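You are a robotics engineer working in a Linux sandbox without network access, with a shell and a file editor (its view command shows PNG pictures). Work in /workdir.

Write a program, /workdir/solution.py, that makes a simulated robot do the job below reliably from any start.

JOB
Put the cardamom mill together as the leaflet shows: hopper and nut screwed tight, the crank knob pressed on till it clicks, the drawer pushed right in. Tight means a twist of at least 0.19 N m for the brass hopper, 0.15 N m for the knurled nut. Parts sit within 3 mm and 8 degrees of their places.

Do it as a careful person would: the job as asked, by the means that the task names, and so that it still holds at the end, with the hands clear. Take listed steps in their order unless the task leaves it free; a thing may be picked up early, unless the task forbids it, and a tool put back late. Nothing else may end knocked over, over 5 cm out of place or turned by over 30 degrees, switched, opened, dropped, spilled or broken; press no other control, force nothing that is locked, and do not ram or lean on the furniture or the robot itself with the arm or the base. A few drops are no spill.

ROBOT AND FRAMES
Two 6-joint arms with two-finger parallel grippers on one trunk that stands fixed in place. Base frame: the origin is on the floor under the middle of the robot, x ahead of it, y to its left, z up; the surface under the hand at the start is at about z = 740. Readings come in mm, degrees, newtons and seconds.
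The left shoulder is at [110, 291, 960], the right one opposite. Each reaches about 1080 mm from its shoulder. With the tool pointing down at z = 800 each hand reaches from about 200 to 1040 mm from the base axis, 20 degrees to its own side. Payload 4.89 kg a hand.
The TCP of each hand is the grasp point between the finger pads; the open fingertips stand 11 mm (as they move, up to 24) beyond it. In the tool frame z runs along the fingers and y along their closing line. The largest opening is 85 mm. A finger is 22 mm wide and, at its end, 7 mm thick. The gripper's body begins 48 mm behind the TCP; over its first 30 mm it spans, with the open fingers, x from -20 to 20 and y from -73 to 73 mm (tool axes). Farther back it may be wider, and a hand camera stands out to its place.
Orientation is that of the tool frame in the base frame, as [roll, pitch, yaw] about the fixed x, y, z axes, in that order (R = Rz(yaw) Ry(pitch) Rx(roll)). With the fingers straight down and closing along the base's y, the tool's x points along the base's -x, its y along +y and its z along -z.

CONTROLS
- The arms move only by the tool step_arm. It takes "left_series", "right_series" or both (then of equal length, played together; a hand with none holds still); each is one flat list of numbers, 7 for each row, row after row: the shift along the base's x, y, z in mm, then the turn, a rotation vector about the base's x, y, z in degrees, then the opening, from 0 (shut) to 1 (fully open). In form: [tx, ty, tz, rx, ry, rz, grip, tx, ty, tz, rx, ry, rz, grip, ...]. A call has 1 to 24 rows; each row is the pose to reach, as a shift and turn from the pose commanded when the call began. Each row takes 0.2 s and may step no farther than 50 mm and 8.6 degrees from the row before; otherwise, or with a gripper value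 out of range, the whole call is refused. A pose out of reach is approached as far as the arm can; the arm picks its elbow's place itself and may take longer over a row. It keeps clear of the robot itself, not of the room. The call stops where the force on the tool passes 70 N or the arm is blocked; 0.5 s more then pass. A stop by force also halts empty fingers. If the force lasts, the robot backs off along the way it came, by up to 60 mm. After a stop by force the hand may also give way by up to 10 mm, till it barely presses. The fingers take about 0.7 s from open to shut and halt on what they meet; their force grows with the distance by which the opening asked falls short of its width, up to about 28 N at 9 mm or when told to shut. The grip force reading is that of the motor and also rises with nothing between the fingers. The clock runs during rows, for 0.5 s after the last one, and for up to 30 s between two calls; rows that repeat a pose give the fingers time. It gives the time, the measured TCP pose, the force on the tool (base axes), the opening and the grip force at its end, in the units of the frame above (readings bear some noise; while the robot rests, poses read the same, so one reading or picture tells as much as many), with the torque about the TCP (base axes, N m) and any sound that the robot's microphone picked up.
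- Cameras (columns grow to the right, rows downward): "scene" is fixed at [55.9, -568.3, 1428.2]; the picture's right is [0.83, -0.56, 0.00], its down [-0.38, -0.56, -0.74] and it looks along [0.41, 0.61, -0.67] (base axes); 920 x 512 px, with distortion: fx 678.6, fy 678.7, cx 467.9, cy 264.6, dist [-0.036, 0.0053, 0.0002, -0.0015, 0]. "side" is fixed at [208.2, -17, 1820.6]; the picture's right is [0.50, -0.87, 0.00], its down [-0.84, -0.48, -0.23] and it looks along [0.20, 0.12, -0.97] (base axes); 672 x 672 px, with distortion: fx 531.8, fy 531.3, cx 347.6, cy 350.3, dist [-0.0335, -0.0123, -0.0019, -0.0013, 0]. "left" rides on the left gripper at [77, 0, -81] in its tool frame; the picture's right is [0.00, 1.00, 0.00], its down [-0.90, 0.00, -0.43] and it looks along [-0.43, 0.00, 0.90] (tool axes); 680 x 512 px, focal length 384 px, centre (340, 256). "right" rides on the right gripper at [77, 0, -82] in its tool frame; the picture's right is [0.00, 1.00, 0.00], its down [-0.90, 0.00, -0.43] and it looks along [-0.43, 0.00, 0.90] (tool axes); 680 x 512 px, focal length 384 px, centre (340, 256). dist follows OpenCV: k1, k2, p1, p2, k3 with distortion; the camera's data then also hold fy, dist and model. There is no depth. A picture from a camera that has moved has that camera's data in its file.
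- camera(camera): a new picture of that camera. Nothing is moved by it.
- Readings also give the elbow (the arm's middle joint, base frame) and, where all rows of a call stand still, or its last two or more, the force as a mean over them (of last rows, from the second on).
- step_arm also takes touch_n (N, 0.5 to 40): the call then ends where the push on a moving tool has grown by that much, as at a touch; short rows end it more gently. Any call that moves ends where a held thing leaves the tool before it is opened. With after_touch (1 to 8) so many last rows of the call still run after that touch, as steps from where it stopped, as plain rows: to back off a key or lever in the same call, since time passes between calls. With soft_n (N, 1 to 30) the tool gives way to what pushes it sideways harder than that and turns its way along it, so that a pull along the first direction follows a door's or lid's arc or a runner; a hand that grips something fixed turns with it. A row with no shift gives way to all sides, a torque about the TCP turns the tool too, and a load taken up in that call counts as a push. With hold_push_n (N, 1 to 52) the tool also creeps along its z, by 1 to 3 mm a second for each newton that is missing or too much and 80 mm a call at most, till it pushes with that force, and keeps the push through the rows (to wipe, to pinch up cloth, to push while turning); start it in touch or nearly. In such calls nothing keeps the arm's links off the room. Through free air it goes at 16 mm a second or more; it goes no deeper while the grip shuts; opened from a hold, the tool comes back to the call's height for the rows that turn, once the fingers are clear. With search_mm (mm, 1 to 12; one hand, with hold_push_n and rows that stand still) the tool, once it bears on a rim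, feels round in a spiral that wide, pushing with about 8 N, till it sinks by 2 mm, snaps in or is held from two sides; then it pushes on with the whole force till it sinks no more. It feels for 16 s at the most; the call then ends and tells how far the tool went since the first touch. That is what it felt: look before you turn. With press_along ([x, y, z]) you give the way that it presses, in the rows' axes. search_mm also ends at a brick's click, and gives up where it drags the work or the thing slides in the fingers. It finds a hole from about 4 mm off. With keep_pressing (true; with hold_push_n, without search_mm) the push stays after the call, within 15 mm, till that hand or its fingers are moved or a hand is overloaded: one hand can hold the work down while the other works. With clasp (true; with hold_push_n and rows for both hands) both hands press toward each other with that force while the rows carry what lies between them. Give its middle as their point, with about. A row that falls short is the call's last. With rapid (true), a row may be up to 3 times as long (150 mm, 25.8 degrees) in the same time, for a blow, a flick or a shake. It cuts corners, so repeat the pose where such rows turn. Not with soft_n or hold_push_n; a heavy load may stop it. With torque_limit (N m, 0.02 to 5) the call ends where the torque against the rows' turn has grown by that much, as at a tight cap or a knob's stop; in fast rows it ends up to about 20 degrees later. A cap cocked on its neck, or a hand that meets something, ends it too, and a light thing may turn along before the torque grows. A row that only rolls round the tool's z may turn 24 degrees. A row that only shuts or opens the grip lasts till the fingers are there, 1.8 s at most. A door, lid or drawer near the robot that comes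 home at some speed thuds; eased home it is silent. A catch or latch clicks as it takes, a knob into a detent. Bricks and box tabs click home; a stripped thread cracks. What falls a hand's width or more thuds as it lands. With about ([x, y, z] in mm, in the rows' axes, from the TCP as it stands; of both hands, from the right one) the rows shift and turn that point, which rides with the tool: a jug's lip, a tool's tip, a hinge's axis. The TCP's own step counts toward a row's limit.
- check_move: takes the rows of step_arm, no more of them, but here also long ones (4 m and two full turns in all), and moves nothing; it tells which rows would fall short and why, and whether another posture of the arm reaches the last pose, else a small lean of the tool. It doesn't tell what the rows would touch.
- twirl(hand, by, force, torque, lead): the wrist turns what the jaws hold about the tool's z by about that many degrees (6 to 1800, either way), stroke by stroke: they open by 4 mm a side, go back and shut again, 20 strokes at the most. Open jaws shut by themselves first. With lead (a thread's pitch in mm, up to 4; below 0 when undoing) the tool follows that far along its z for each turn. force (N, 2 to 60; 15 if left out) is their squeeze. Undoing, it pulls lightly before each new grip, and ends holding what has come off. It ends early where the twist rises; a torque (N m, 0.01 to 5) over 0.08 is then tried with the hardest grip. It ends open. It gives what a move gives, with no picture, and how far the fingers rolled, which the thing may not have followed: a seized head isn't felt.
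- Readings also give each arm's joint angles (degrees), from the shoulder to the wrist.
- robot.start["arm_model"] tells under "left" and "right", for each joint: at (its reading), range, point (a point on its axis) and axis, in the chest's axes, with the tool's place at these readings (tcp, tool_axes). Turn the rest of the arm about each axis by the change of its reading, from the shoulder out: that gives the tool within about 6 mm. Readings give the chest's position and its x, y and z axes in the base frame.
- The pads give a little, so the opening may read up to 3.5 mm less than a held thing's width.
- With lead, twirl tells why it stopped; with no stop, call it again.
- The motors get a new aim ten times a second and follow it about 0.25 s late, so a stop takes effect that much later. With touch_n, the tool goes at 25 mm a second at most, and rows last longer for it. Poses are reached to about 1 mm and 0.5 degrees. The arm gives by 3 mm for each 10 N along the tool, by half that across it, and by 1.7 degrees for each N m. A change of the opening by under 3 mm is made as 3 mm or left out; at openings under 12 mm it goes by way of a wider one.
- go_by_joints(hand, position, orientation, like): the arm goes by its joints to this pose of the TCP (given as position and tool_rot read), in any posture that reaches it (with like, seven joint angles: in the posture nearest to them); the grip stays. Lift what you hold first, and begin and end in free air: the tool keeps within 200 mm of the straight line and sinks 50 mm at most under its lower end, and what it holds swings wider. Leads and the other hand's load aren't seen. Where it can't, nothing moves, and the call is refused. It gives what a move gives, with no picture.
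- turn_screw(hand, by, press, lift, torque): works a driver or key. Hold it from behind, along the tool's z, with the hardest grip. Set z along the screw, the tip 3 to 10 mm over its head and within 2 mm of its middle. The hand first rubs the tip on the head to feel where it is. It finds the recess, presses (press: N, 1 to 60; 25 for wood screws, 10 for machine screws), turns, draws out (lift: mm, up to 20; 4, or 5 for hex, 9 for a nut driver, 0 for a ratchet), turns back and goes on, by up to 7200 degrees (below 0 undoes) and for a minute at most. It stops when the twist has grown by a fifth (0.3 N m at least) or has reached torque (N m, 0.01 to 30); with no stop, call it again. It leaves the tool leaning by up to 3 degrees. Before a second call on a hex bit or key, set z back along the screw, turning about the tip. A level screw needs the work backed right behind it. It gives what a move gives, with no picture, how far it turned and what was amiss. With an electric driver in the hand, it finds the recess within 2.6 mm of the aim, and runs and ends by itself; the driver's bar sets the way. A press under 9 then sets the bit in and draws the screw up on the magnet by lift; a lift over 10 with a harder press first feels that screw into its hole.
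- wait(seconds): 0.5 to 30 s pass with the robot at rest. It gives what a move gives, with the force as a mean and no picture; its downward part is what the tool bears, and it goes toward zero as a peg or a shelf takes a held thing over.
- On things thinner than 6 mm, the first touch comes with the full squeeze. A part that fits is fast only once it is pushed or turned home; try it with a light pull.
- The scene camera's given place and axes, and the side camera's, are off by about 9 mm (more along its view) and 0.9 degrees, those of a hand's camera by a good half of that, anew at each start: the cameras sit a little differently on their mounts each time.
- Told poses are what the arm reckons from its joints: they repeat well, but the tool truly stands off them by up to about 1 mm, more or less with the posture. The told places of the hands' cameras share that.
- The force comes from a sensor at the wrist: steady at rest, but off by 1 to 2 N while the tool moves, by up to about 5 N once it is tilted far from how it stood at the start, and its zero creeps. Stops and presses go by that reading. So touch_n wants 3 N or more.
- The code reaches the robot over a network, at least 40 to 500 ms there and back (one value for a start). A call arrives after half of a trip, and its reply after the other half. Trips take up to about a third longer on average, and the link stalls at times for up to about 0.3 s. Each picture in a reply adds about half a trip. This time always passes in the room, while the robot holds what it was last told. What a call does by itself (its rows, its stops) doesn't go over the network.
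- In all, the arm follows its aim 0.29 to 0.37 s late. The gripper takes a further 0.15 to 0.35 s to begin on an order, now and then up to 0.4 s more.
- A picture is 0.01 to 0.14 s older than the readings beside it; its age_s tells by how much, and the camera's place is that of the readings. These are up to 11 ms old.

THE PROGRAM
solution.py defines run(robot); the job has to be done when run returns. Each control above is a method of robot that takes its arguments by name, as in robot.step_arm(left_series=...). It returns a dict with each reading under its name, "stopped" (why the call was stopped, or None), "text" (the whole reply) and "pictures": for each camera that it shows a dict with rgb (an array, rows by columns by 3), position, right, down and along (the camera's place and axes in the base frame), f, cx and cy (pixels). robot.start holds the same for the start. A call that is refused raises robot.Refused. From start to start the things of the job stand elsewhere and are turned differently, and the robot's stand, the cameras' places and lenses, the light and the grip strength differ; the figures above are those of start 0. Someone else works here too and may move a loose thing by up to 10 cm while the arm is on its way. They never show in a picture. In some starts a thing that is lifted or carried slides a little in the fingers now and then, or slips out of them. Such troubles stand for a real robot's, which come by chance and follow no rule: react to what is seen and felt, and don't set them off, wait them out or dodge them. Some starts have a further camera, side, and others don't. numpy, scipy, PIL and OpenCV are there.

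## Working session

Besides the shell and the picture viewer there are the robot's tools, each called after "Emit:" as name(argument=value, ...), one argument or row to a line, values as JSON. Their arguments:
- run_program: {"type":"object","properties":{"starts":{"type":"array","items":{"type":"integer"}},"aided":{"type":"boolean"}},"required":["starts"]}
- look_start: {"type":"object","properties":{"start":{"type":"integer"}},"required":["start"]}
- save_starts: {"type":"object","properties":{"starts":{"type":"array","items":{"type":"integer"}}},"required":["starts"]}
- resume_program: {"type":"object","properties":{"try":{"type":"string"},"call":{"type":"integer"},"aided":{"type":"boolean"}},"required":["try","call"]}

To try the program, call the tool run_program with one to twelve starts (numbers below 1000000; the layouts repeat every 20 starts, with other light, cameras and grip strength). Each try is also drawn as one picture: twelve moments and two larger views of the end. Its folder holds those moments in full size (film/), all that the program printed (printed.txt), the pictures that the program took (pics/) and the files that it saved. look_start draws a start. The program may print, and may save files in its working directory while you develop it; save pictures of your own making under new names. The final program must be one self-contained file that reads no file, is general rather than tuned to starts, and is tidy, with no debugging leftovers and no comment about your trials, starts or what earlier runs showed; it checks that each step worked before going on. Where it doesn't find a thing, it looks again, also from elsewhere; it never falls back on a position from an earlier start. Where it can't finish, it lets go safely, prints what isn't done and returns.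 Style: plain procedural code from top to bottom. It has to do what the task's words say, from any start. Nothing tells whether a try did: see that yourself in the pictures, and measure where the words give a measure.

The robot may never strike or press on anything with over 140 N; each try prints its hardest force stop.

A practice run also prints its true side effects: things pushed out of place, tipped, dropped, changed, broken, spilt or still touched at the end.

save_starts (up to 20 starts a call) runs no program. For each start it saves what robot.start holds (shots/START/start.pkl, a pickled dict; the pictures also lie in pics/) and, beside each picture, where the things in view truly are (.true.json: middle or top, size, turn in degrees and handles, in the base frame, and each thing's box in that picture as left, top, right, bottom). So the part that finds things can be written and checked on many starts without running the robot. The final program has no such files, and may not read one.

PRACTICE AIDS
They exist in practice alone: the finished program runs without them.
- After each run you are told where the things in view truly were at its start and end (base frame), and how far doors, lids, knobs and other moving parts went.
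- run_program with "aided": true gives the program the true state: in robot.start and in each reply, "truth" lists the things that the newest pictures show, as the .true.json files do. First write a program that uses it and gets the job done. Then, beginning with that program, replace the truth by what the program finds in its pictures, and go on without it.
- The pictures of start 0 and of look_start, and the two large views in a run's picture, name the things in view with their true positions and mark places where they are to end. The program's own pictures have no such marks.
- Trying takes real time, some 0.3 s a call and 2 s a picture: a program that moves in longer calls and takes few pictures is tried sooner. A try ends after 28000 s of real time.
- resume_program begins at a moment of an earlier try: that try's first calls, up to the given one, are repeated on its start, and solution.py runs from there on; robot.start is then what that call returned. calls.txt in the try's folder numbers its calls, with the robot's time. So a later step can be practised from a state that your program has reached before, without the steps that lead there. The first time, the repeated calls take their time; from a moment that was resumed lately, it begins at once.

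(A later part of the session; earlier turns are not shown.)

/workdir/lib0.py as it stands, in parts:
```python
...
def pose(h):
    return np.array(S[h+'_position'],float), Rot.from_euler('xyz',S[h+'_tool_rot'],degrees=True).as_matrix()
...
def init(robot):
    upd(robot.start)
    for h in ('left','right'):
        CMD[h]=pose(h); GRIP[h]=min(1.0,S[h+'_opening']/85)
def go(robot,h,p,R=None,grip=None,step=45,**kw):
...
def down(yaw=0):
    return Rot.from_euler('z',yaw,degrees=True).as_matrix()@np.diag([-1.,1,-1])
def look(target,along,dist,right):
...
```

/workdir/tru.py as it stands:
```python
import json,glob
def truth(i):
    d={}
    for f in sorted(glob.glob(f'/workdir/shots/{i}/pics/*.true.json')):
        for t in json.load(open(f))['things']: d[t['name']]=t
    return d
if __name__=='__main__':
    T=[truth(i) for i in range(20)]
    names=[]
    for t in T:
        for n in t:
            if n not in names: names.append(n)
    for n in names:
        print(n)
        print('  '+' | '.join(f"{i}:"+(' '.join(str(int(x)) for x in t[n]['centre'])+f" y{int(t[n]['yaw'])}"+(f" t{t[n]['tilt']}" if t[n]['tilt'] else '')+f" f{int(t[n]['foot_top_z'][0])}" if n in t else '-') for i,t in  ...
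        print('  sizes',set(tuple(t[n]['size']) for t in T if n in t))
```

Emit:
run_program(
  starts=[0],
  aided=true,
)

```text
start 0: the program ran to its end; ended at 25 s after 18 calls; force stops 0; side effects: none; picture: runs/002_start0/film.png
truly, at the start (base frame, mm): mill cabinet middle [482.0, 92.0, 783.0], turned -84.0 degrees; mill shaft middle [515.0, -83.0, 815.0], turned -90.0 degrees; cone burr middle [578.0, -221.0, 753.0], turned -50.0 degrees; ring burr middle [544.0, 286.0, 761.0], turned -132.0 degrees; bearing ring middle [438.0, 275.0, 757.0], turned -95.0 degrees; hopper lid middle [304.0, 429.0, 755.0], turned -54.0 degrees; crank arm middle [368.0, -220.0, 760.0], turned 47.0 degrees; thick washer middle [365.0, -83.0, 760.0], turned -90.0 degrees; mill drawer middle [268.0, 311.0, 767.0], turned 116.0 degrees; brass hopper middle [508.0, 477.0, 769.0], turned -60.0 degrees; knurled nut middle [429.0, -100.0, 757.0], turned 13.0 degrees; crank knob middle [440.0, -167.0, 767.0], turned 90.0 degrees; leaflet middle [721.0, 98.0, 873.0], turned -83.0 degrees; draining board middle [405.0, -125.0, 753.0], turned -90.0 degrees; bamboo board middle [405.0, 335.0, 745.0], turned -90.0 degrees
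truly, at the end (base frame, mm): mill cabinet middle [482.0, 92.0, 783.0], turned -84.0 degrees; mill shaft middle [515.0, -83.0, 815.0], turned -90.0 degrees; cone burr middle [578.0, -221.0, 753.0], turned -50.0 degrees; ring burr middle [544.0, 286.0, 761.0], turned -132.0 degrees; bearing ring middle [438.0, 275.0, 757.0], turned -95.0 degrees; hopper lid middle [304.0, 429.0, 755.0], turned -54.0 degrees; crank arm middle [368.0, -220.0, 760.0], turned 47.0 degrees; thick washer middle [365.0, -83.0, 760.0], turned -90.0 degrees; mill drawer middle [268.0, 311.0, 767.0], turned 116.0 degrees; brass hopper middle [508.0, 477.0, 769.0], turned -60.0 degrees; knurled nut middle [429.0, -100.0, 757.0], turned 13.0 degrees; crank knob middle [440.0, -167.0, 767.0], turned 90.0 degrees; leaflet middle [721.0, 98.0, 873.0], turned -83.0 degrees; bamboo board middle [405.0, 335.0, 745.0], turned -90.0 degrees; draining board middle [405.0, -125.0, 753.0], turned -90.0 degrees
{'name': 'mill cabinet', 'centre': [482.0, 92.0, 783.0], 'size': [130.0, 150.0, 86.0], 'yaw': -84.0, 'tilt': 0, 'foot_top_z': [740.0, 826.0]}
clock: 1.9
left_position: [621.0, 495.8, 1103.4]
left_tool_rot: [-180.0, 0.0, 180.0]
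left_contact_force: [-0.5, -0.2, -0.5]
left_torque: [0.02, -0.08, -0.01]
left_opening: 85.2
left_grip_force: 0.1
left_joint angles: [-21.4, 8.0, 0.0, 87.1, 95.2, 90.0, -21.4]
left_elbow: [118.0, 435.2, 1381.1]
right_position: [752.6, -29.5, 1002.9]
right_tool_rot: [-179.9, 19.1, -172.9]
right_contact_force: [-0.1, 0.3, 0.2]
right_torque: [-0.03, -0.04, 0.01]
right_opening: 85.2
right_grip_force: 0.0
right_joint angles: [21.2, 34.3, 0.0, 72.3, 125.1, 94.7, 13.3]
right_elbow: [281.1, -326.8, 1311.0]
right joints allow a turn about the tool's z of: [160.0, -180.0]
chest position: [0.1, 0.0, 960.1]
chest axes: [[1.0, 0.0001, 0.0], [-0.0001, 1.0, 0.0], [0.0, 0.0, 1.0]] dict_keys([])
130 70 [ 752.91236542  -29.05793153 1003.42922248] [752.6, -29.5, 1002.9] None 1.9
0 70 [ 737.06935077   99.97306818 1003.42922248] [738.0, 99.6, 1003.9] None 5.4
-130 70 [ 721.22633613  229.00406789 1003.42922248] [720.9, 229.2, 1003.5] None 8.0
-130 -20 [669.98923852 222.71294336 929.70553849] [669.5, 223.5, 929.4] None 11.2
0 -20 [685.83225316  93.68194365 929.70553849] [685.7, 93.5, 929.8] None 13.6
130 -20 [701.67526781 -35.34905607 929.70553849] [702.2, -34.9, 929.6] None 15.9
130 -80 [667.51720273 -39.54313909 880.55641583] [667.6, -39.2, 881.1] None 18.1
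0 -80 [651.67418809  89.48786063 880.55641583] [651.7, 87.5, 879.9] None 21.5
-130 -80 [635.83117345 218.51886034 880.55641583] [635.4, 219.3, 880.8] None 23.9
dict_keys(['stopped', 'text', 'taken', 'truth', 'pictures'])
```

```bash
cd /workdir; ls -R runs/002_start0 | head -70; cat runs/002_start0/calls.txt
```

```text
runs/002_start0:
calls.txt
film
film.png
pics
printed.txt
solution.py

runs/002_start0/film:
00_0s.png
01_0s.png
02_5s.png
03_5s.png
04_11s.png
05_11s.png
06_16s.png
07_16s.png
08_22s.png
09_22s.png
10_25s.png
11_25s.png

runs/002_start0/pics:
000_left.json
000_left.png
000_right.json
000_right.png
000_scene.json
000_scene.png
000_side.json
000_side.png
002_right.json
002_right.png
005_right.json
005_right.png
007_right.json
007_right.png
010_right.json
010_right.png
012_right.json
012_right.png
014_right.json
014_right.png
017_right.json
017_right.png
020_right.json
020_right.png
022_right.json
022_right.png
1 1.9 s step_arm
2 2.4 s camera
3 5.4 s step_arm
4 5.8 s camera
5 8.0 s step_arm
6 8.4 s camera
7 11.2 s step_arm
8 11.6 s camera
9 13.6 s step_arm
10 14.0 s camera
11 15.9 s step_arm
12 16.4 s camera
13 18.1 s step_arm
14 18.7 s camera
15 21.5 s step_arm
16 22.0 s camera
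17 23.9 s step_arm
18 24.4 s camera
```

```bash
cd /workdir; cat > mont.py <<'E'
import sys
from PIL import Image, ImageDraw
def mont(files,out,nc=3,s=1.0,rot=False,crop=None):
    ims=[Image.open(f).convert('RGB') for f in files]
    if crop: ims=[i.crop(crop) for i in ims]
    if rot: ims=[i.rotate(180) for i in ims]
    w,h=[int(max(i.size[k] for i in ims)*s) for k in (0,1)]
    M=Image.new('RGB',(w*nc,h*((len(ims)+nc-1)//nc)))
    for k,im in enumerate(ims):
        im=im.resize((int(im.size[0]*s),int(im.size[1]*s)),Image.LANCZOS)
        ImageDraw.Draw(im).text((3,3),'/'.join(files[k].split('/')[-3:]),fill=(255,255,0))
        M.paste(im,((k%nc)*w,(k//nc)*h))
    M.save(out)
if __name__=='__main__':
    mont(sys.argv[4:],sys.argv[1],int(sys.argv[2]),float(sys.argv[3]))
E
python3 -c "
from mont import mont
d='runs/002_start0/pics/'
mont([d+f'{k:03d}_right.png' for k in (7,5,2,10,12,14,22,20,17)],'v/a.png',3,1.0,True)"
```

```text
(no output)
```

View /workdir/v/a.png

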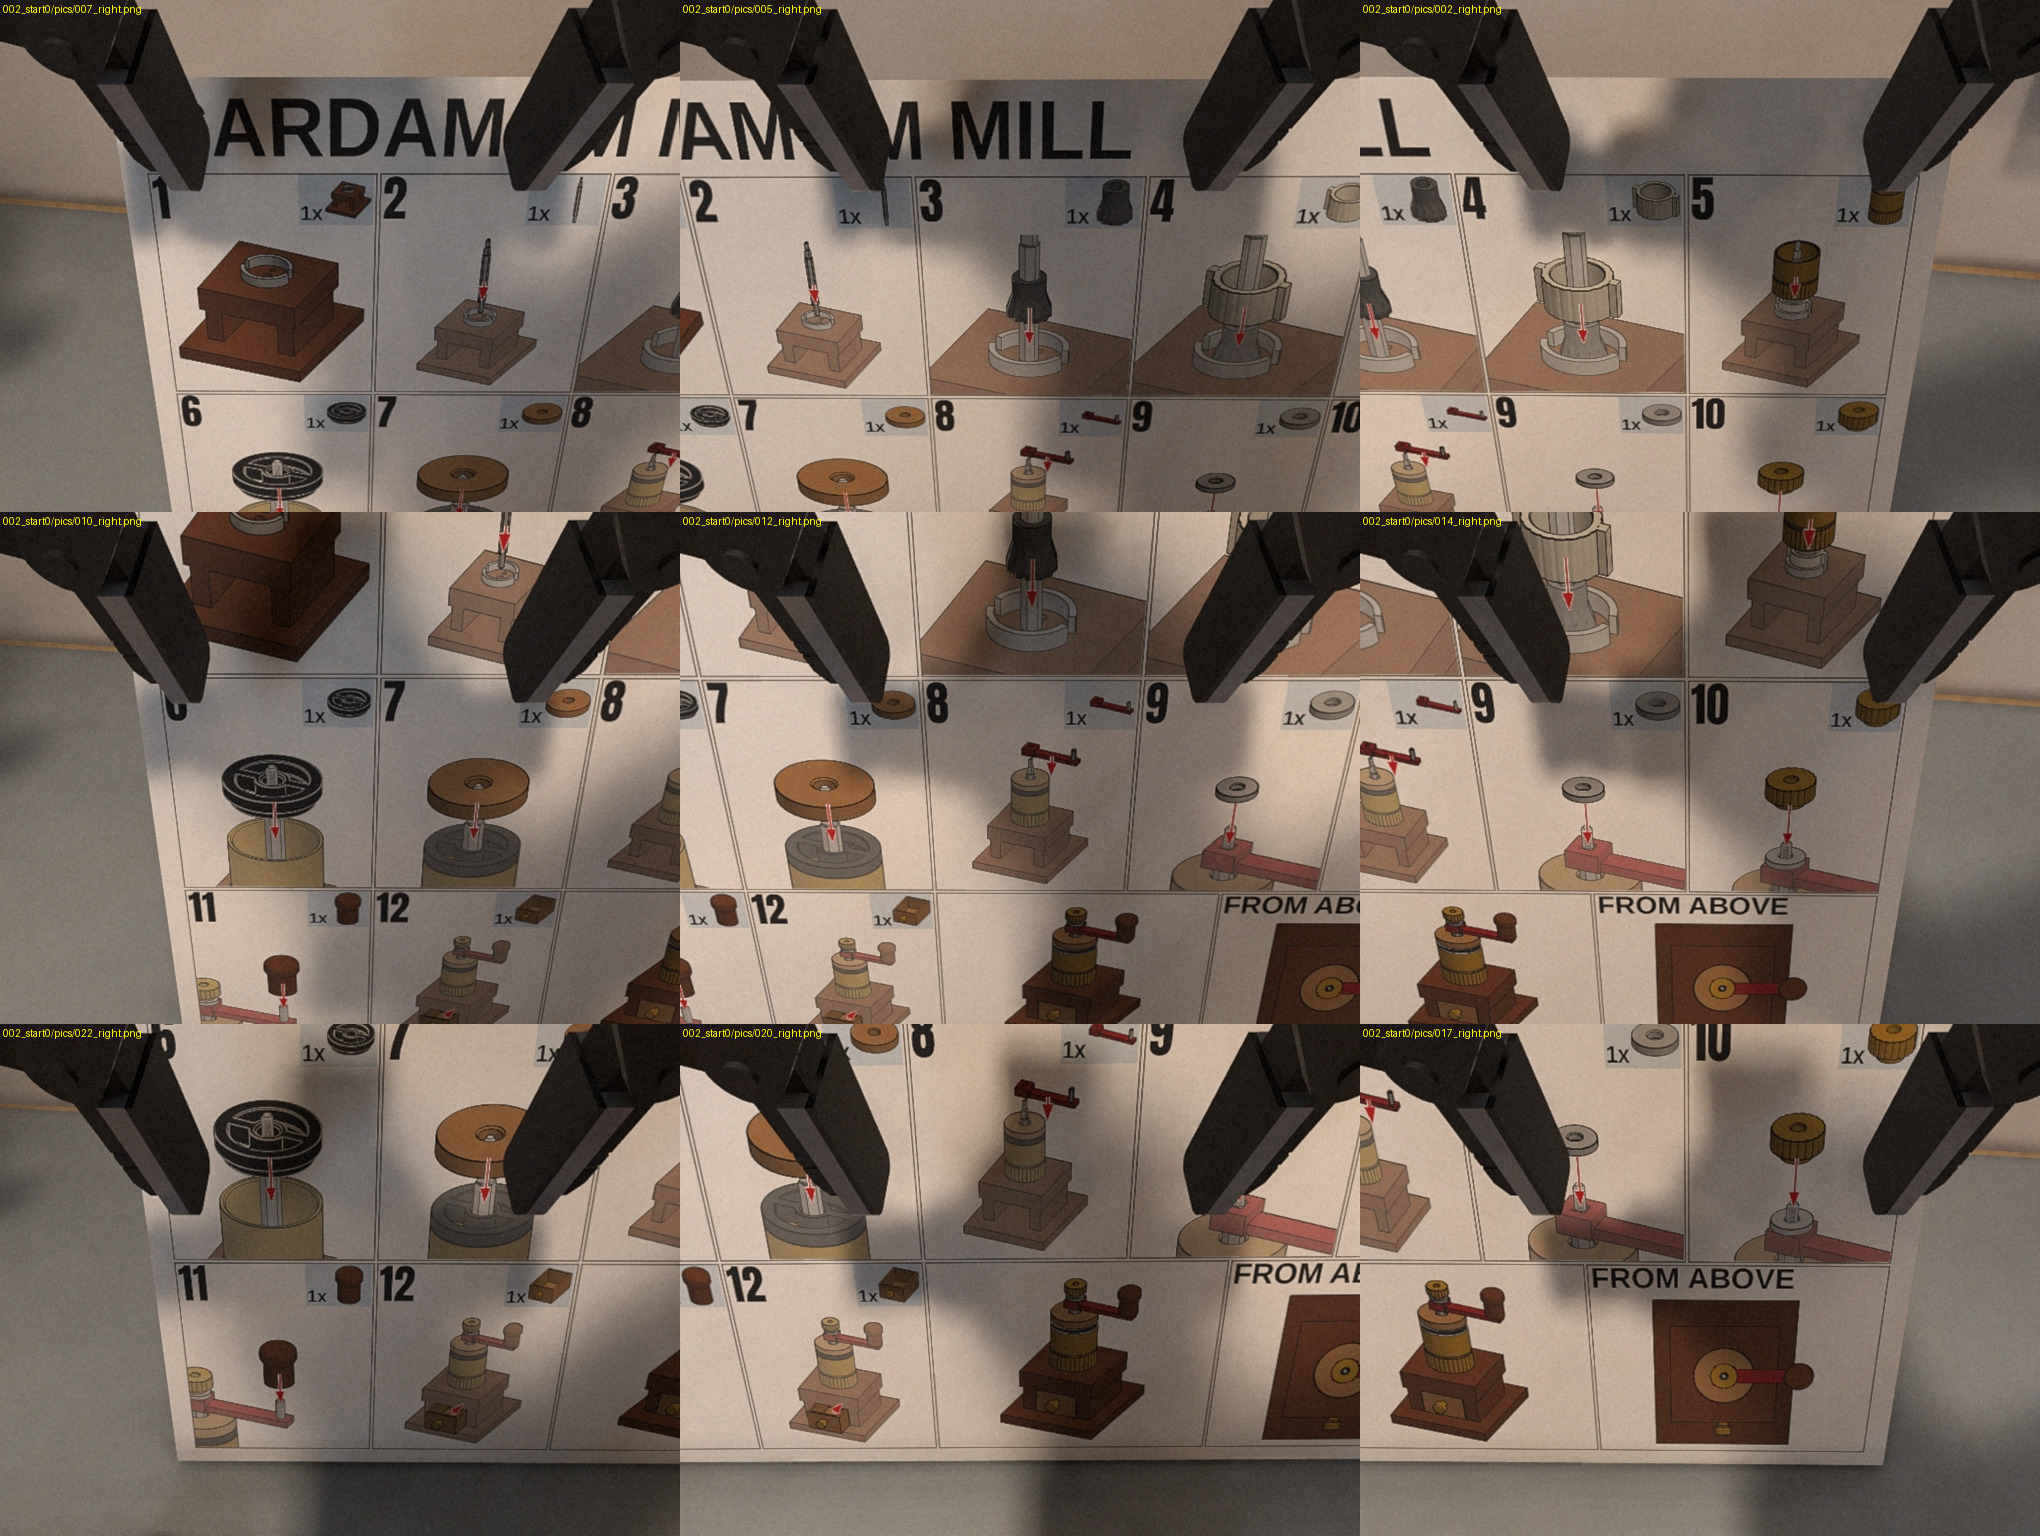

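```bash
cd /workdir; cat lib0.py > solution.py; cat >> solution.py <<'E'
def snap(robot,h,name):
    r=robot.camera(camera=h)
    pickle.dump((r['pictures'][h],pose(h),r.get('truth')),open(name+'.pkl','wb'))
def run(robot):
    init(robot)
    T={t['name']:t for t in robot.start['truth']}
    def view(h,name,tag,az,el,dist,off=(0,0,0),up=0):
        c=np.array(T[name]['centre'])+off
        a=np.array([np.cos(np.radians(az))*np.cos(np.radians(el)),np.sin(np.radians(az))*np.cos(np.radians(el)),-np.sin(np.radians(el))])
        rt=np.array([-np.sin(np.radians(az)),np.cos(np.radians(az)),0])
        p,R=look(c,a,dist,rt)
        R2=Rot.from_rotvec(rt*-up,degrees=True).as_matrix()
        cam=p+R@np.array([77,0,-81.])
        R=R2@R; p=cam-R@np.array([77,0,-81.])
        print(name,tag,p.round())
        r=go(robot,h,p,R); r=go(robot,h,p,R)
        print(name,tag,p.round(),r[h+'_position'],r['stopped'])
        snap(robot,h,name.replace(' ','_')+'_'+tag)
    for h,names in (('right',['cone burr','crank knob','crank arm','knurled nut','thick washer']),('left',['ring burr','brass hopper','bearing ring','hopper lid','mill drawer'])):
        for n in names:
            top=T[n]['foot_top_z'][1]-T[n]['centre'][2]
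            p,R=pose(h)
            if n in('cone burr','ring burr'):
                go(robot,h,[T[n]['centre'][0],T[n]['centre'][1],960],down(0))
            d=135 if n!='brass hopper' else 160
            view(h,n,'top',0,90,d,up=20)
            view(h,n,'obl',0,50,d+45,up=-15)
            p,R=pose(h)
            go(robot,h,p+[0,0,100],R)
        p,R=pose(h)
        go(robot,h,[p[0],p[1],1000],down(0))
    h='right'
    view(h,'mill shaft','top',0,90,135,off=(0,0,50),up=20)
    view(h,'mill shaft','obl',0,45,150,off=(0,0,55),up=-20)
    view(h,'mill shaft','obl2',0,45,220,off=(0,0,-10),up=-20)
    go(robot,h,[450,-83,1000],down(0))
    go(robot,h,[450,83,1000],down(0))
    view(h,'mill cabinet','top',0,90,135,off=(0,0,33),up=20)
    view(h,'mill cabinet','top2',0,90,250,off=(0,0,33),up=10)
    view(h,'mill cabinet','obl',0,50,170,off=(0,0,33),up=-15)
    view(h,'mill cabinet','obl2',0,30,260,off=(0,0,0),up=-10)
E
python3 - <<'E'
import sys; sys.path.insert(0,'/workdir')
from lib0 import *
def v(az,el,dist,up):
        c=np.array([0,0,0.])
        a=np.array([np.cos(np.radians(az))*np.cos(np.radians(el)),np.sin(np.radians(az))*np.cos(np.radians(el)),-np.sin(np.radians(el))])
        rt=np.array([-np.sin(np.radians(az)),np.cos(np.radians(az)),0])
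        p,R=look(c,a,dist,rt)
        R2=Rot.from_rotvec(rt*-up,degrees=True).as_matrix()
        cam=p+R@np.array([77,0,-81.])
        R=R2@R; p=cam-R@np.array([77,0,-81.])
        print(p.round(),R[:,2].round(2),cam.round())
v(0,90,135,20);v(0,50,180,-15);v(0,45,150,-20);v(0,45,220,-20);v(0,30,260,-10);v(0,90,250,10)
E
```

```text
[69.  0. 47.] [-0.1  0.  -1. ] [ -0.   0. 135.]
[-39.  -0.  56.] [-0.01 -0.   -1.  ] [-116.    0.  138.]
[-30.   0.  24.] [-0.01  0.   -1.  ] [-106.    0.  106.]
[-79.   0.  74.] [-0.01  0.   -1.  ] [-156.    0.  156.]
[-122.    0.   88.] [ 0.41  0.   -0.91] [-225.    0.  130.]
[ 52.   0. 151.] [-0.27  0.   -0.96] [ -0.   0. 250.]
```

```bash
cd /workdir; python3 - <<'E'
s=open('solution.py').read()
s=s.replace("view(h,n,'top',0,90,d,up=20)","view(h,n,'top',-70 if n in('knurled nut','crank knob') else 0,90,d+(12 if n=='knurled nut' else 0),up=20)")
s=s.replace("view(h,n,'obl',0,50,d+45,up=-15)","view(h,n,'obl',0,45,d+35,up=-20)")
open('solution.py','w').write(s)
E
```

```text
(no output)
```

Emit:
run_program(
  starts=[0],
  aided=true,
)

```text
start 0: the program ran to its end; ended at 139 s after 97 calls; force stops 0; side effects: none; picture: runs/003_start0/film.png
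truly, at the start (base frame, mm): mill cabinet middle [482.0, 92.0, 783.0], turned -84.0 degrees; mill shaft middle [515.0, -83.0, 815.0], turned -90.0 degrees; cone burr middle [578.0, -221.0, 753.0], turned -50.0 degrees; ring burr middle [544.0, 286.0, 761.0], turned -132.0 degrees; bearing ring middle [438.0, 275.0, 757.0], turned -95.0 degrees; hopper lid middle [304.0, 429.0, 755.0], turned -54.0 degrees; crank arm middle [368.0, -220.0, 760.0], turned 47.0 degrees; thick washer middle [365.0, -83.0, 760.0], turned -90.0 degrees; mill drawer middle [268.0, 311.0, 767.0], turned 116.0 degrees; brass hopper middle [508.0, 477.0, 769.0], turned -60.0 degrees; knurled nut middle [429.0, -100.0, 757.0], turned 13.0 degrees; crank knob middle [440.0, -167.0, 767.0], turned 90.0 degrees; leaflet middle [721.0, 98.0, 873.0], turned -83.0 degrees; draining board middle [405.0, -125.0, 753.0], turned -90.0 degrees; bamboo board middle [405.0, 335.0, 745.0], turned -90.0 degrees
truly, at the end (base frame, mm): mill cabinet middle [482.0, 92.0, 783.0], turned -84.0 degrees; mill shaft middle [515.0, -83.0, 815.0], turned -90.0 degrees; cone burr middle [578.0, -221.0, 753.0], turned -50.0 degrees; ring burr middle [544.0, 286.0, 761.0], turned -132.0 degrees; bearing ring middle [438.0, 275.0, 757.0], turned -95.0 degrees; hopper lid middle [304.0, 429.0, 755.0], turned -54.0 degrees; crank arm middle [368.0, -220.0, 760.0], turned 47.0 degrees; thick washer middle [365.0, -83.0, 760.0], turned -90.0 degrees; mill drawer middle [268.0, 311.0, 767.0], turned 116.0 degrees; brass hopper middle [508.0, 477.0, 769.0], turned -60.0 degrees; knurled nut middle [429.0, -100.0, 757.0], turned 13.0 degrees; crank knob middle [440.0, -167.0, 767.0], turned 90.0 degrees; draining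 board middle [405.0, -125.0, 753.0], turned -90.0 degrees; bamboo board middle [405.0, 335.0, 745.0], turned -90.0 degrees; leaflet middle [721.0, 98.0, 873.0], turned -83.0 degrees
647. -221.  800.] [646.5, -220.5, 800.0] None
cone burr obl [ 534. -221.  791.]
cone burr obl [ 534. -221.  791.] [534.0, -220.8, 790.6] None
crank knob top [ 464. -232.  814.]
crank knob top [ 464. -232.  814.] [463.7, -232.4, 814.0] None
crank knob obl [ 396. -167.  805.]
crank knob obl [ 396. -167.  805.] [396.0, -166.9, 805.8] None
crank arm top [ 437. -220.  807.]
crank arm top [ 437. -220.  807.] [436.6, -219.9, 807.1] None
crank arm obl [ 324. -220.  798.]
crank arm obl [ 324. -220.  798.] [324.6, -219.5, 799.2] None
knurled nut top [ 453. -165.  816.]
knurled nut top [ 453. -165.  816.] [452.3, -165.0, 815.9] None
knurled nut obl [ 385. -100.  795.]
knurled nut obl [ 385. -100.  795.] [385.6, -99.7, 795.2] None
thick washer top [434. -83. 807.]
thick washer top [434. -83. 807.] [434.1, -82.5, 806.8] None
thick washer obl [321. -83. 798.]
thick washer obl [321. -83. 798.] [321.7, -82.5, 798.7] None
ring burr top [613. 286. 808.]
ring burr top [613. 286. 808.] [612.1, 286.7, 807.9] None
ring burr obl [500. 286. 799.]
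ring burr obl [500. 286. 799.] [500.2, 285.7, 799.3] None
brass hopper top [577. 477. 841.]
brass hopper top [577. 477. 841.] [577.0, 477.2, 840.5] None
brass hopper obl [446. 477. 825.]
brass hopper obl [446. 477. 825.] [446.0, 476.5, 825.0] None
bearing ring top [507. 275. 804.]
bearing ring top [507. 275. 804.] [506.9, 274.8, 804.4] None
bearing ring obl [394. 275. 795.]
bearing ring obl [394. 275. 795.] [394.6, 274.6, 795.3] None
hopper lid top [373. 429. 802.]
hopper lid top [373. 429. 802.] [373.0, 428.2, 801.1] None
hopper lid obl [260. 429. 793.]
hopper lid obl [260. 429. 793.] [313.1, 428.7, 797.8] None
mill drawer top [337. 311. 814.]
mill drawer top [337. 311. 814.] [337.4, 310.5, 814.8] None
mill drawer obl [224. 311. 805.]
mill drawer obl [224. 311. 805.] [280.5, 311.1, 809.7] None
mill shaft top [584. -83. 912.]
mill shaft top [584. -83. 912.] [583.8, -82.9, 912.0] None
mill shaft obl [485. -83. 894.]
mill shaft obl [485. -83. 894.] [485.5, -82.6, 894.4] None
mill shaft obl2 [436. -83. 879.]
mill shaft obl2 [436. -83. 879.] [435.7, -82.8, 878.4] None
mill cabinet top [551.  92. 863.]
mill cabinet top [551.  92. 863.] [550.8, 91.7, 862.8] None
mill cabinet top2 [534.  92. 967.]
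mill cabinet top2 [534.  92. 967.] [534.2, 92.4, 967.2] None
mill cabinet obl [449.  92. 865.]
mill cabinet obl [449.  92. 865.] [448.8, 91.6, 864.3] None
mill cabinet obl2 [360.  92. 871.]
mill cabinet obl2 [360.  92. 871.] [360.0, 91.9, 871.0] None
```

```bash
cd /workdir; ls runs/003_start0; cat > geo.py <<'E'
import numpy as np, pickle, cv2
from PIL import Image, ImageDraw
def proj(pic,P):
    P=np.asarray(P,float)-pic['position']
    z=P@pic['along']
    return np.stack([pic['cx']+pic['f']*(P@pic['right'])/z,pic['cy']+pic['f']*(P@pic['down'])/z],-1)
def ray(pic,uv):
    uv=np.asarray(uv,float)
    return pic['along']+((uv[...,:1]-pic['cx'])*pic['right']+(uv[...,1:]-pic['cy'])*pic['down'])/pic['f']
def onz(pic,uv,z):
    d=ray(pic,uv); return pic['position']+d*((z-pic['position'][2])/d[...,2:])
def virt(pic,c,half,n=400,up=None):
    # virtual camera from the same place aimed at c; scale is true at c
    c=np.array(c,float);a=c-pic['position'];a/=np.linalg.norm(a)
    r=-pic['right']-a*(-pic['right']@a);r/=np.linalg.norm(r);d=np.cross(a,r)
    g=np.linspace(-half,half,n)
    P=c+g[None,:,None]*r+g[:,None,None]*d
    uv=proj(pic,P).astype(np.float32)
    return cv2.remap(pic['rgb'],uv[...,0],uv[...,1],cv2.INTER_CUBIC)
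def tile(ims,nc,out,labels=None,gamma=1.0):
    h=max(i.shape[0] for i in ims);w=max(i.shape[1] for i in ims)
    M=Image.new('RGB',(w*nc,h*((len(ims)+nc-1)//nc)))
    for k,im in enumerate(ims):
        if im.ndim==2: im=np.dstack([im]*3)
        im=Image.fromarray((255*(np.clip(im,0,255)/255.)**gamma).astype(np.uint8))
        if labels: ImageDraw.Draw(im).text((3,3),labels[k],fill=(0,255,255))
        M.paste(im,((k%nc)*w,(k//nc)*h))
    M.save(out)
E
python3 - <<'E'
from geo import *
from tru import truth
T=truth(0)
ims=[];lab=[]
for n,half in (('cone burr',22),('crank knob',25),('knurled nut',20),('thick washer',25),('crank arm',50),('ring burr',32)):
    for tag in('top','obl'):
        pic,ps,t=pickle.load(open(f"runs/003_start0/{n.replace(' ','_')}_{tag}.pkl",'rb'))
        ims.append(virt(pic,T[n]['centre'],half,450));lab.append(f'{n} {tag} half {half}')
tile(ims,4,'v/a.png',lab,0.8)
ims=[];lab=[]
for n,tag,half,off in (('brass hopper','top',45,0),('brass hopper','obl',45,0),('bearing ring','top',40,0),('bearing ring','obl',40,0),('hopper lid','top',40,0),('hopper lid','obl',40,0),('mill drawer','top',65,0),('mill drawer','obl',65,0),('mill shaft','top',20,55),('mill shaft','obl',25,48),('mill shaft','obl2',65,0),('mill cabinet','top',35,33)):
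        pic,ps,t=pickle.load(open(f"runs/003_start0/{n.replace(' ','_')}_{tag}.pkl",'rb'))
        ims.append(virt(pic,np.array(T[n]['centre'])+[0,0,off],half,450));lab.append(f'{n} {tag} half {half}')
tile(ims,4,'v/b.png',lab,0.8)
E
```

```text
bearing_ring_obl.pkl
bearing_ring_top.pkl
brass_hopper_obl.pkl
brass_hopper_top.pkl
calls.txt
cone_burr_obl.pkl
cone_burr_top.pkl
crank_arm_obl.pkl
crank_arm_top.pkl
crank_knob_obl.pkl
crank_knob_top.pkl
film
film.png
hopper_lid_obl.pkl
hopper_lid_top.pkl
knurled_nut_obl.pkl
knurled_nut_top.pkl
mill_cabinet_obl.pkl
mill_cabinet_obl2.pkl
mill_cabinet_top.pkl
mill_cabinet_top2.pkl
mill_drawer_obl.pkl
mill_drawer_top.pkl
mill_shaft_obl.pkl
mill_shaft_obl2.pkl
mill_shaft_top.pkl
pics
printed.txt
ring_burr_obl.pkl
ring_burr_top.pkl
solution.py
thick_washer_obl.pkl
thick_washer_top.pkl
```

View /workdir/v/a.png

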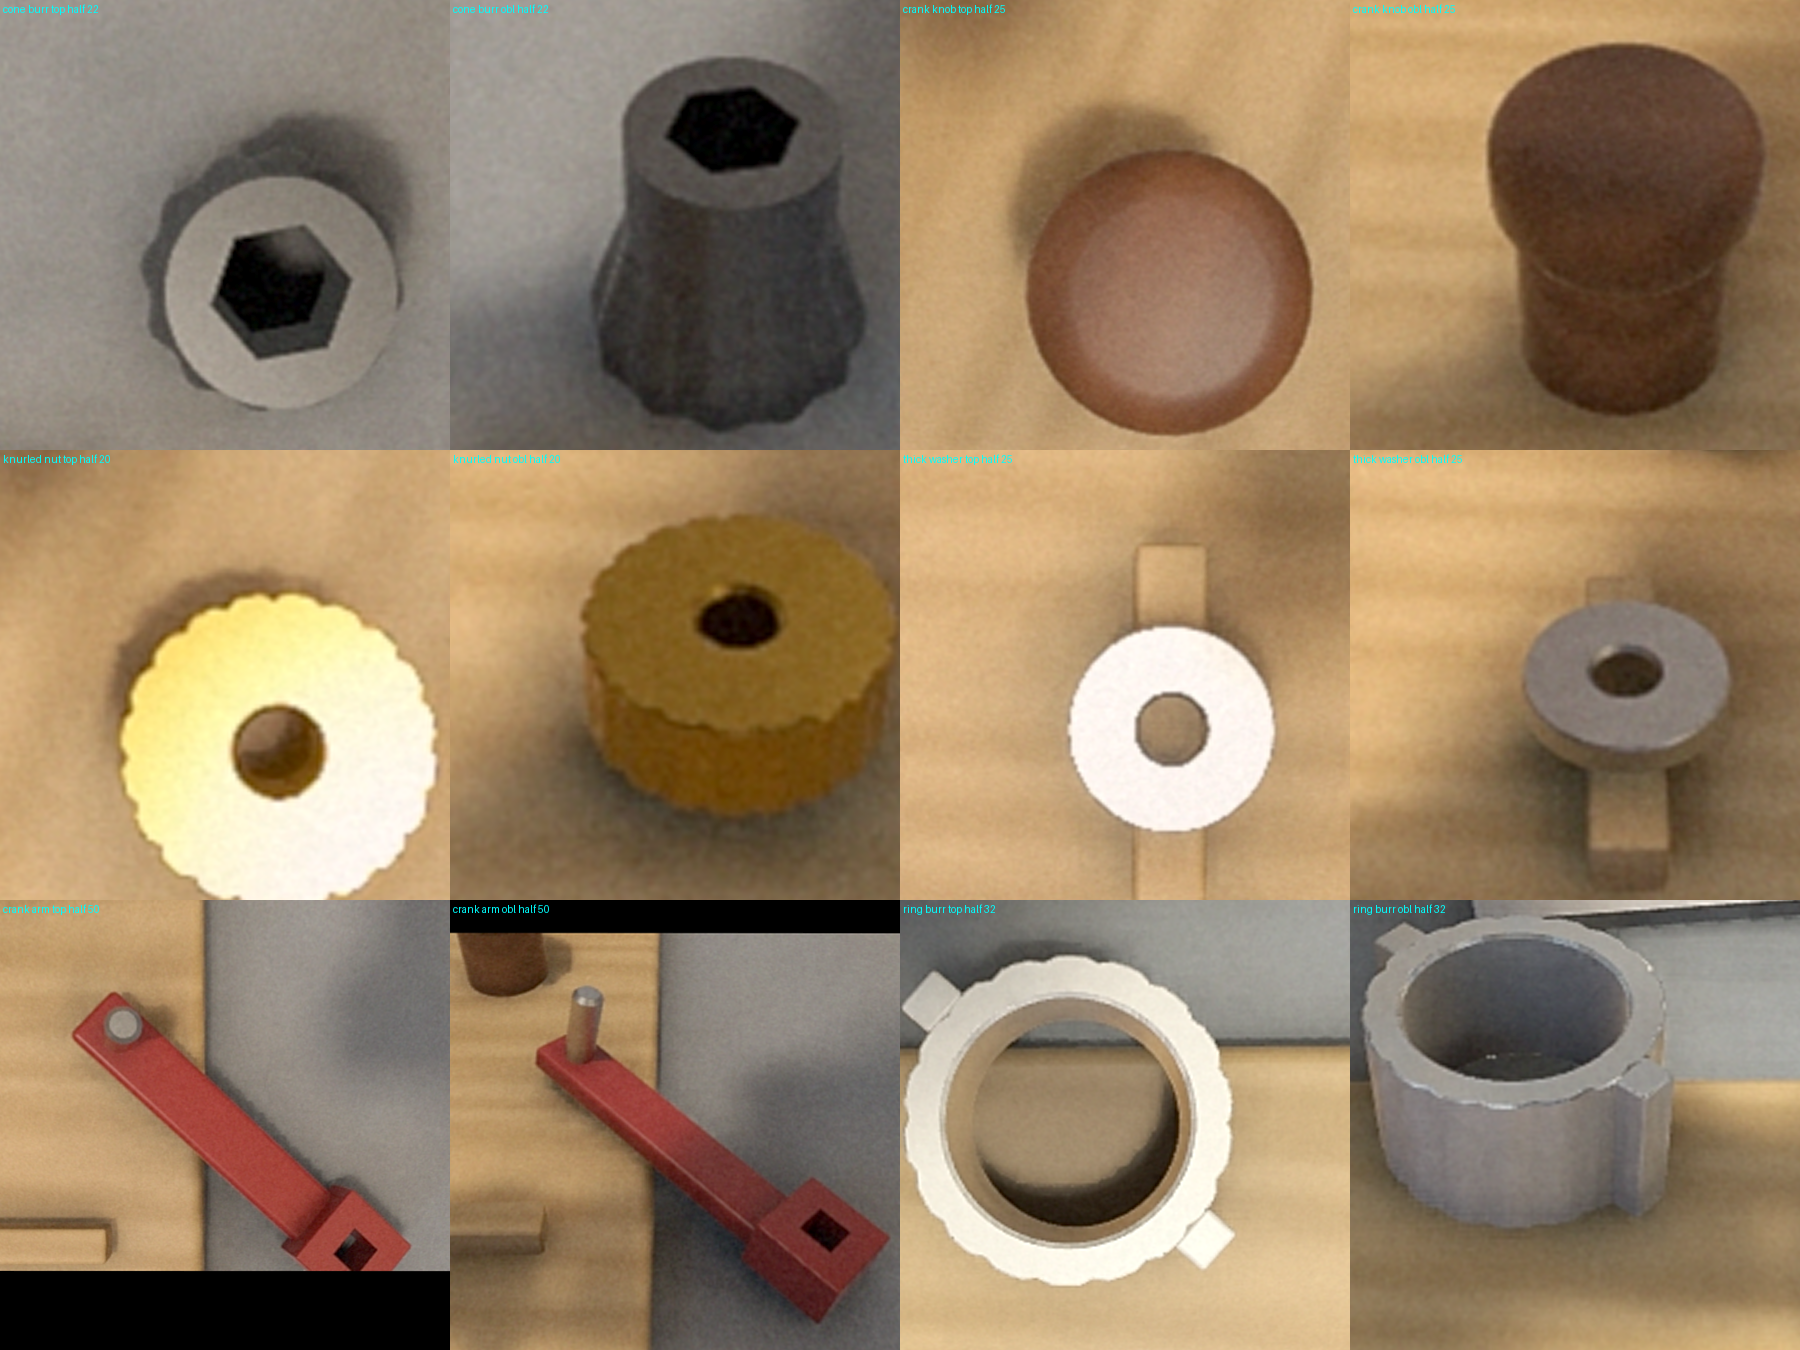

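View /workdir/v/b.png

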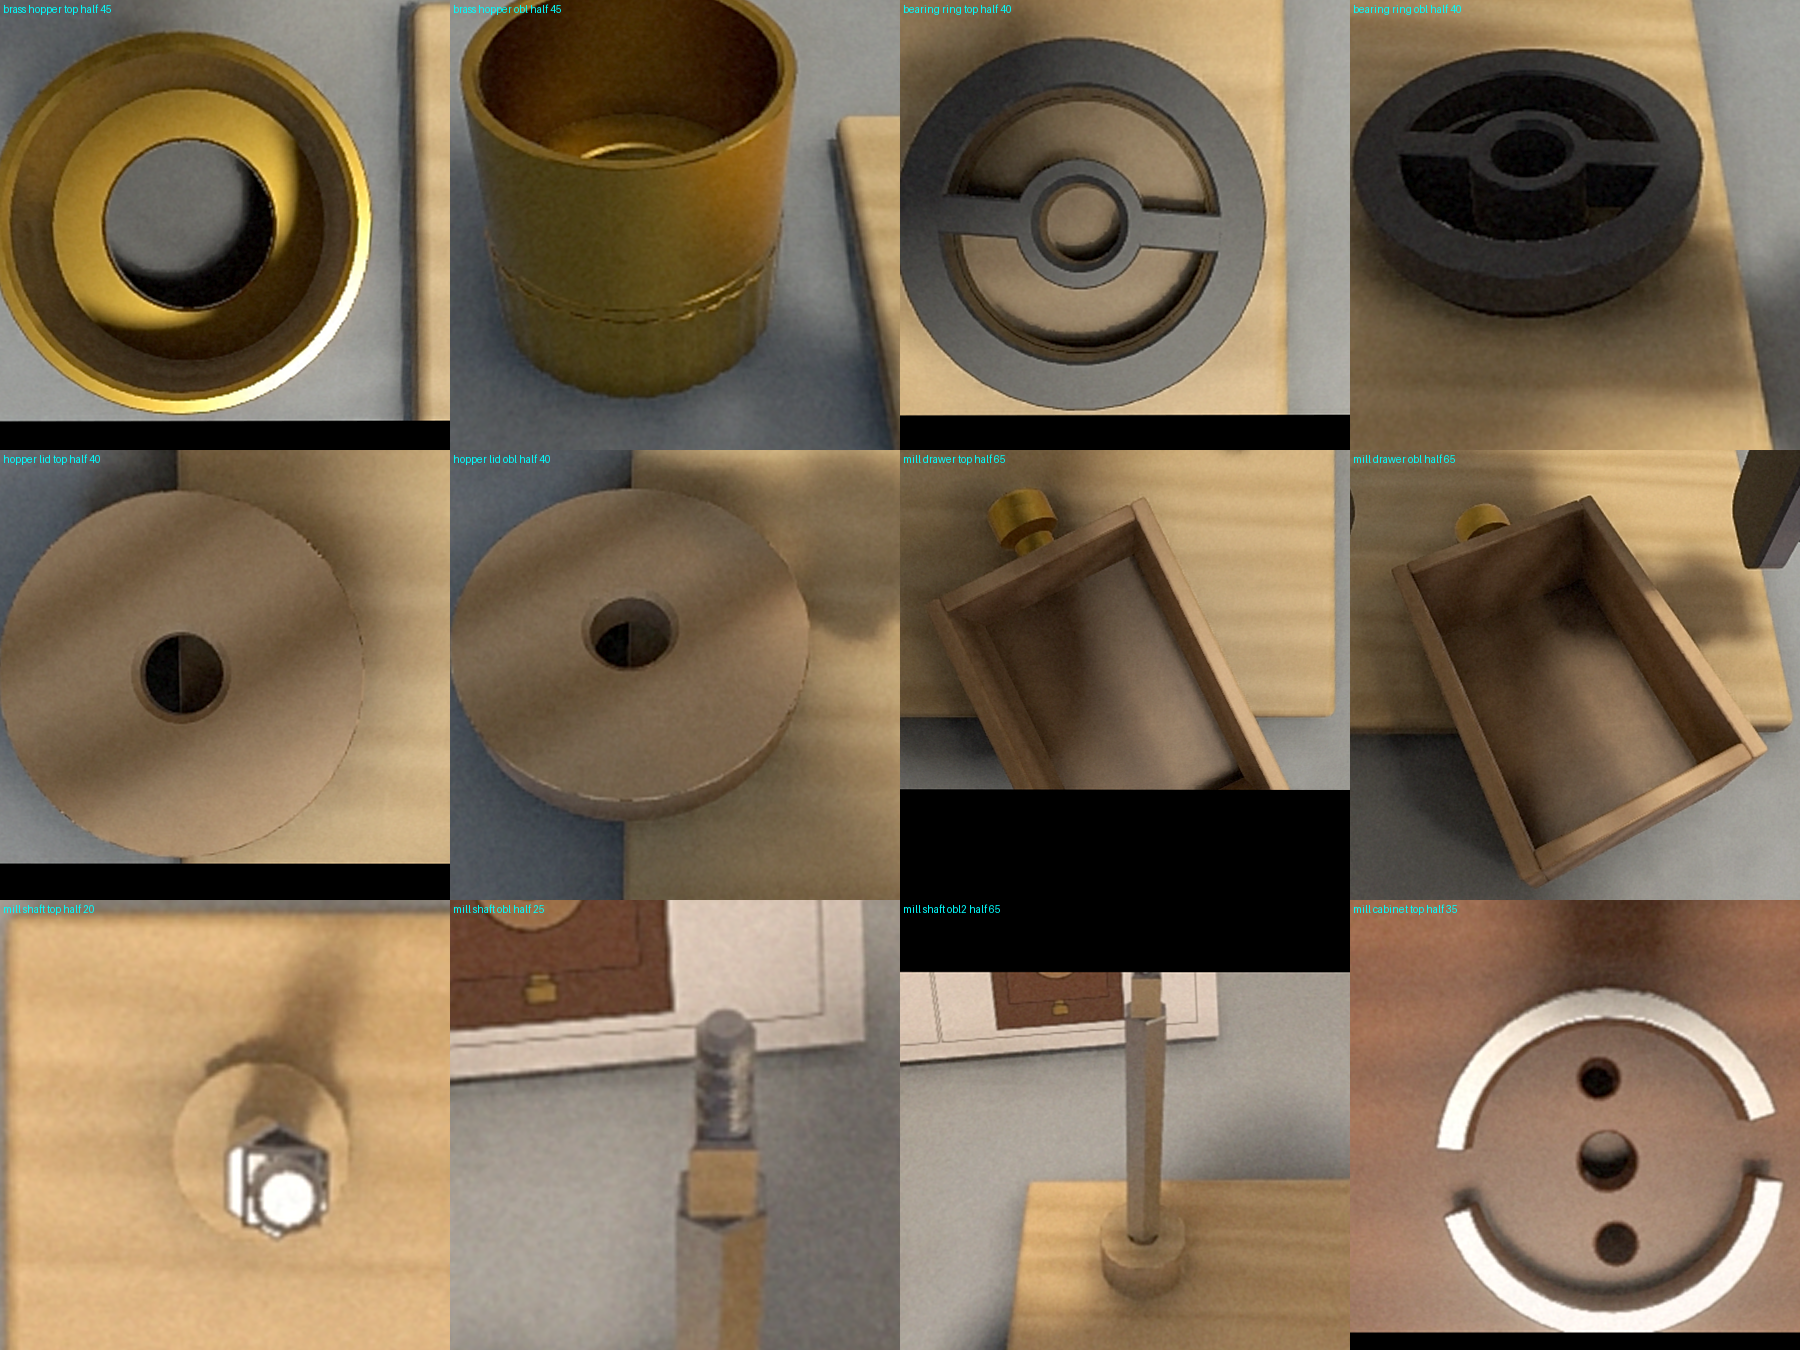

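```bash
cd /workdir; python3 - <<'E'
from geo import *
ims=[];lab=[]
for tag in('top','top2','obl','obl2'):
    pic,ps,t=pickle.load(open(f"runs/003_start0/mill_cabinet_{tag}.pkl",'rb'))
    ims.append(cv2.resize(pic['rgb'][::-1,::-1],None,fx=1.3,fy=1.3,interpolation=cv2.INTER_CUBIC));lab.append(tag)
tile(ims,2,'v/a.png',lab,0.8)
d='runs/002_start0/pics/'
def c(k,box): return np.array(Image.open(d+f'{k:03d}_right.png').rotate(180).crop(box).resize((440,440),Image.BICUBIC))
ims=[c(7,(165,190,375,400)),c(7,(385,190,595,400)),c(5,(240,190,450,400)),c(2,(120,190,330,400)),c(2,(330,190,540,400)),c(22,(170,30,380,240)),c(20,(260,30,470,240)),c(17,(330,30,540,240)),c(22,(170,230,380,440)),c(22,(375,230,585,440)),c(20,(290,230,500,440)),c(17,(260,230,470,440))]
tile(ims,4,'v/b.png',None,0.65)
E
```

```text
(no output)
```

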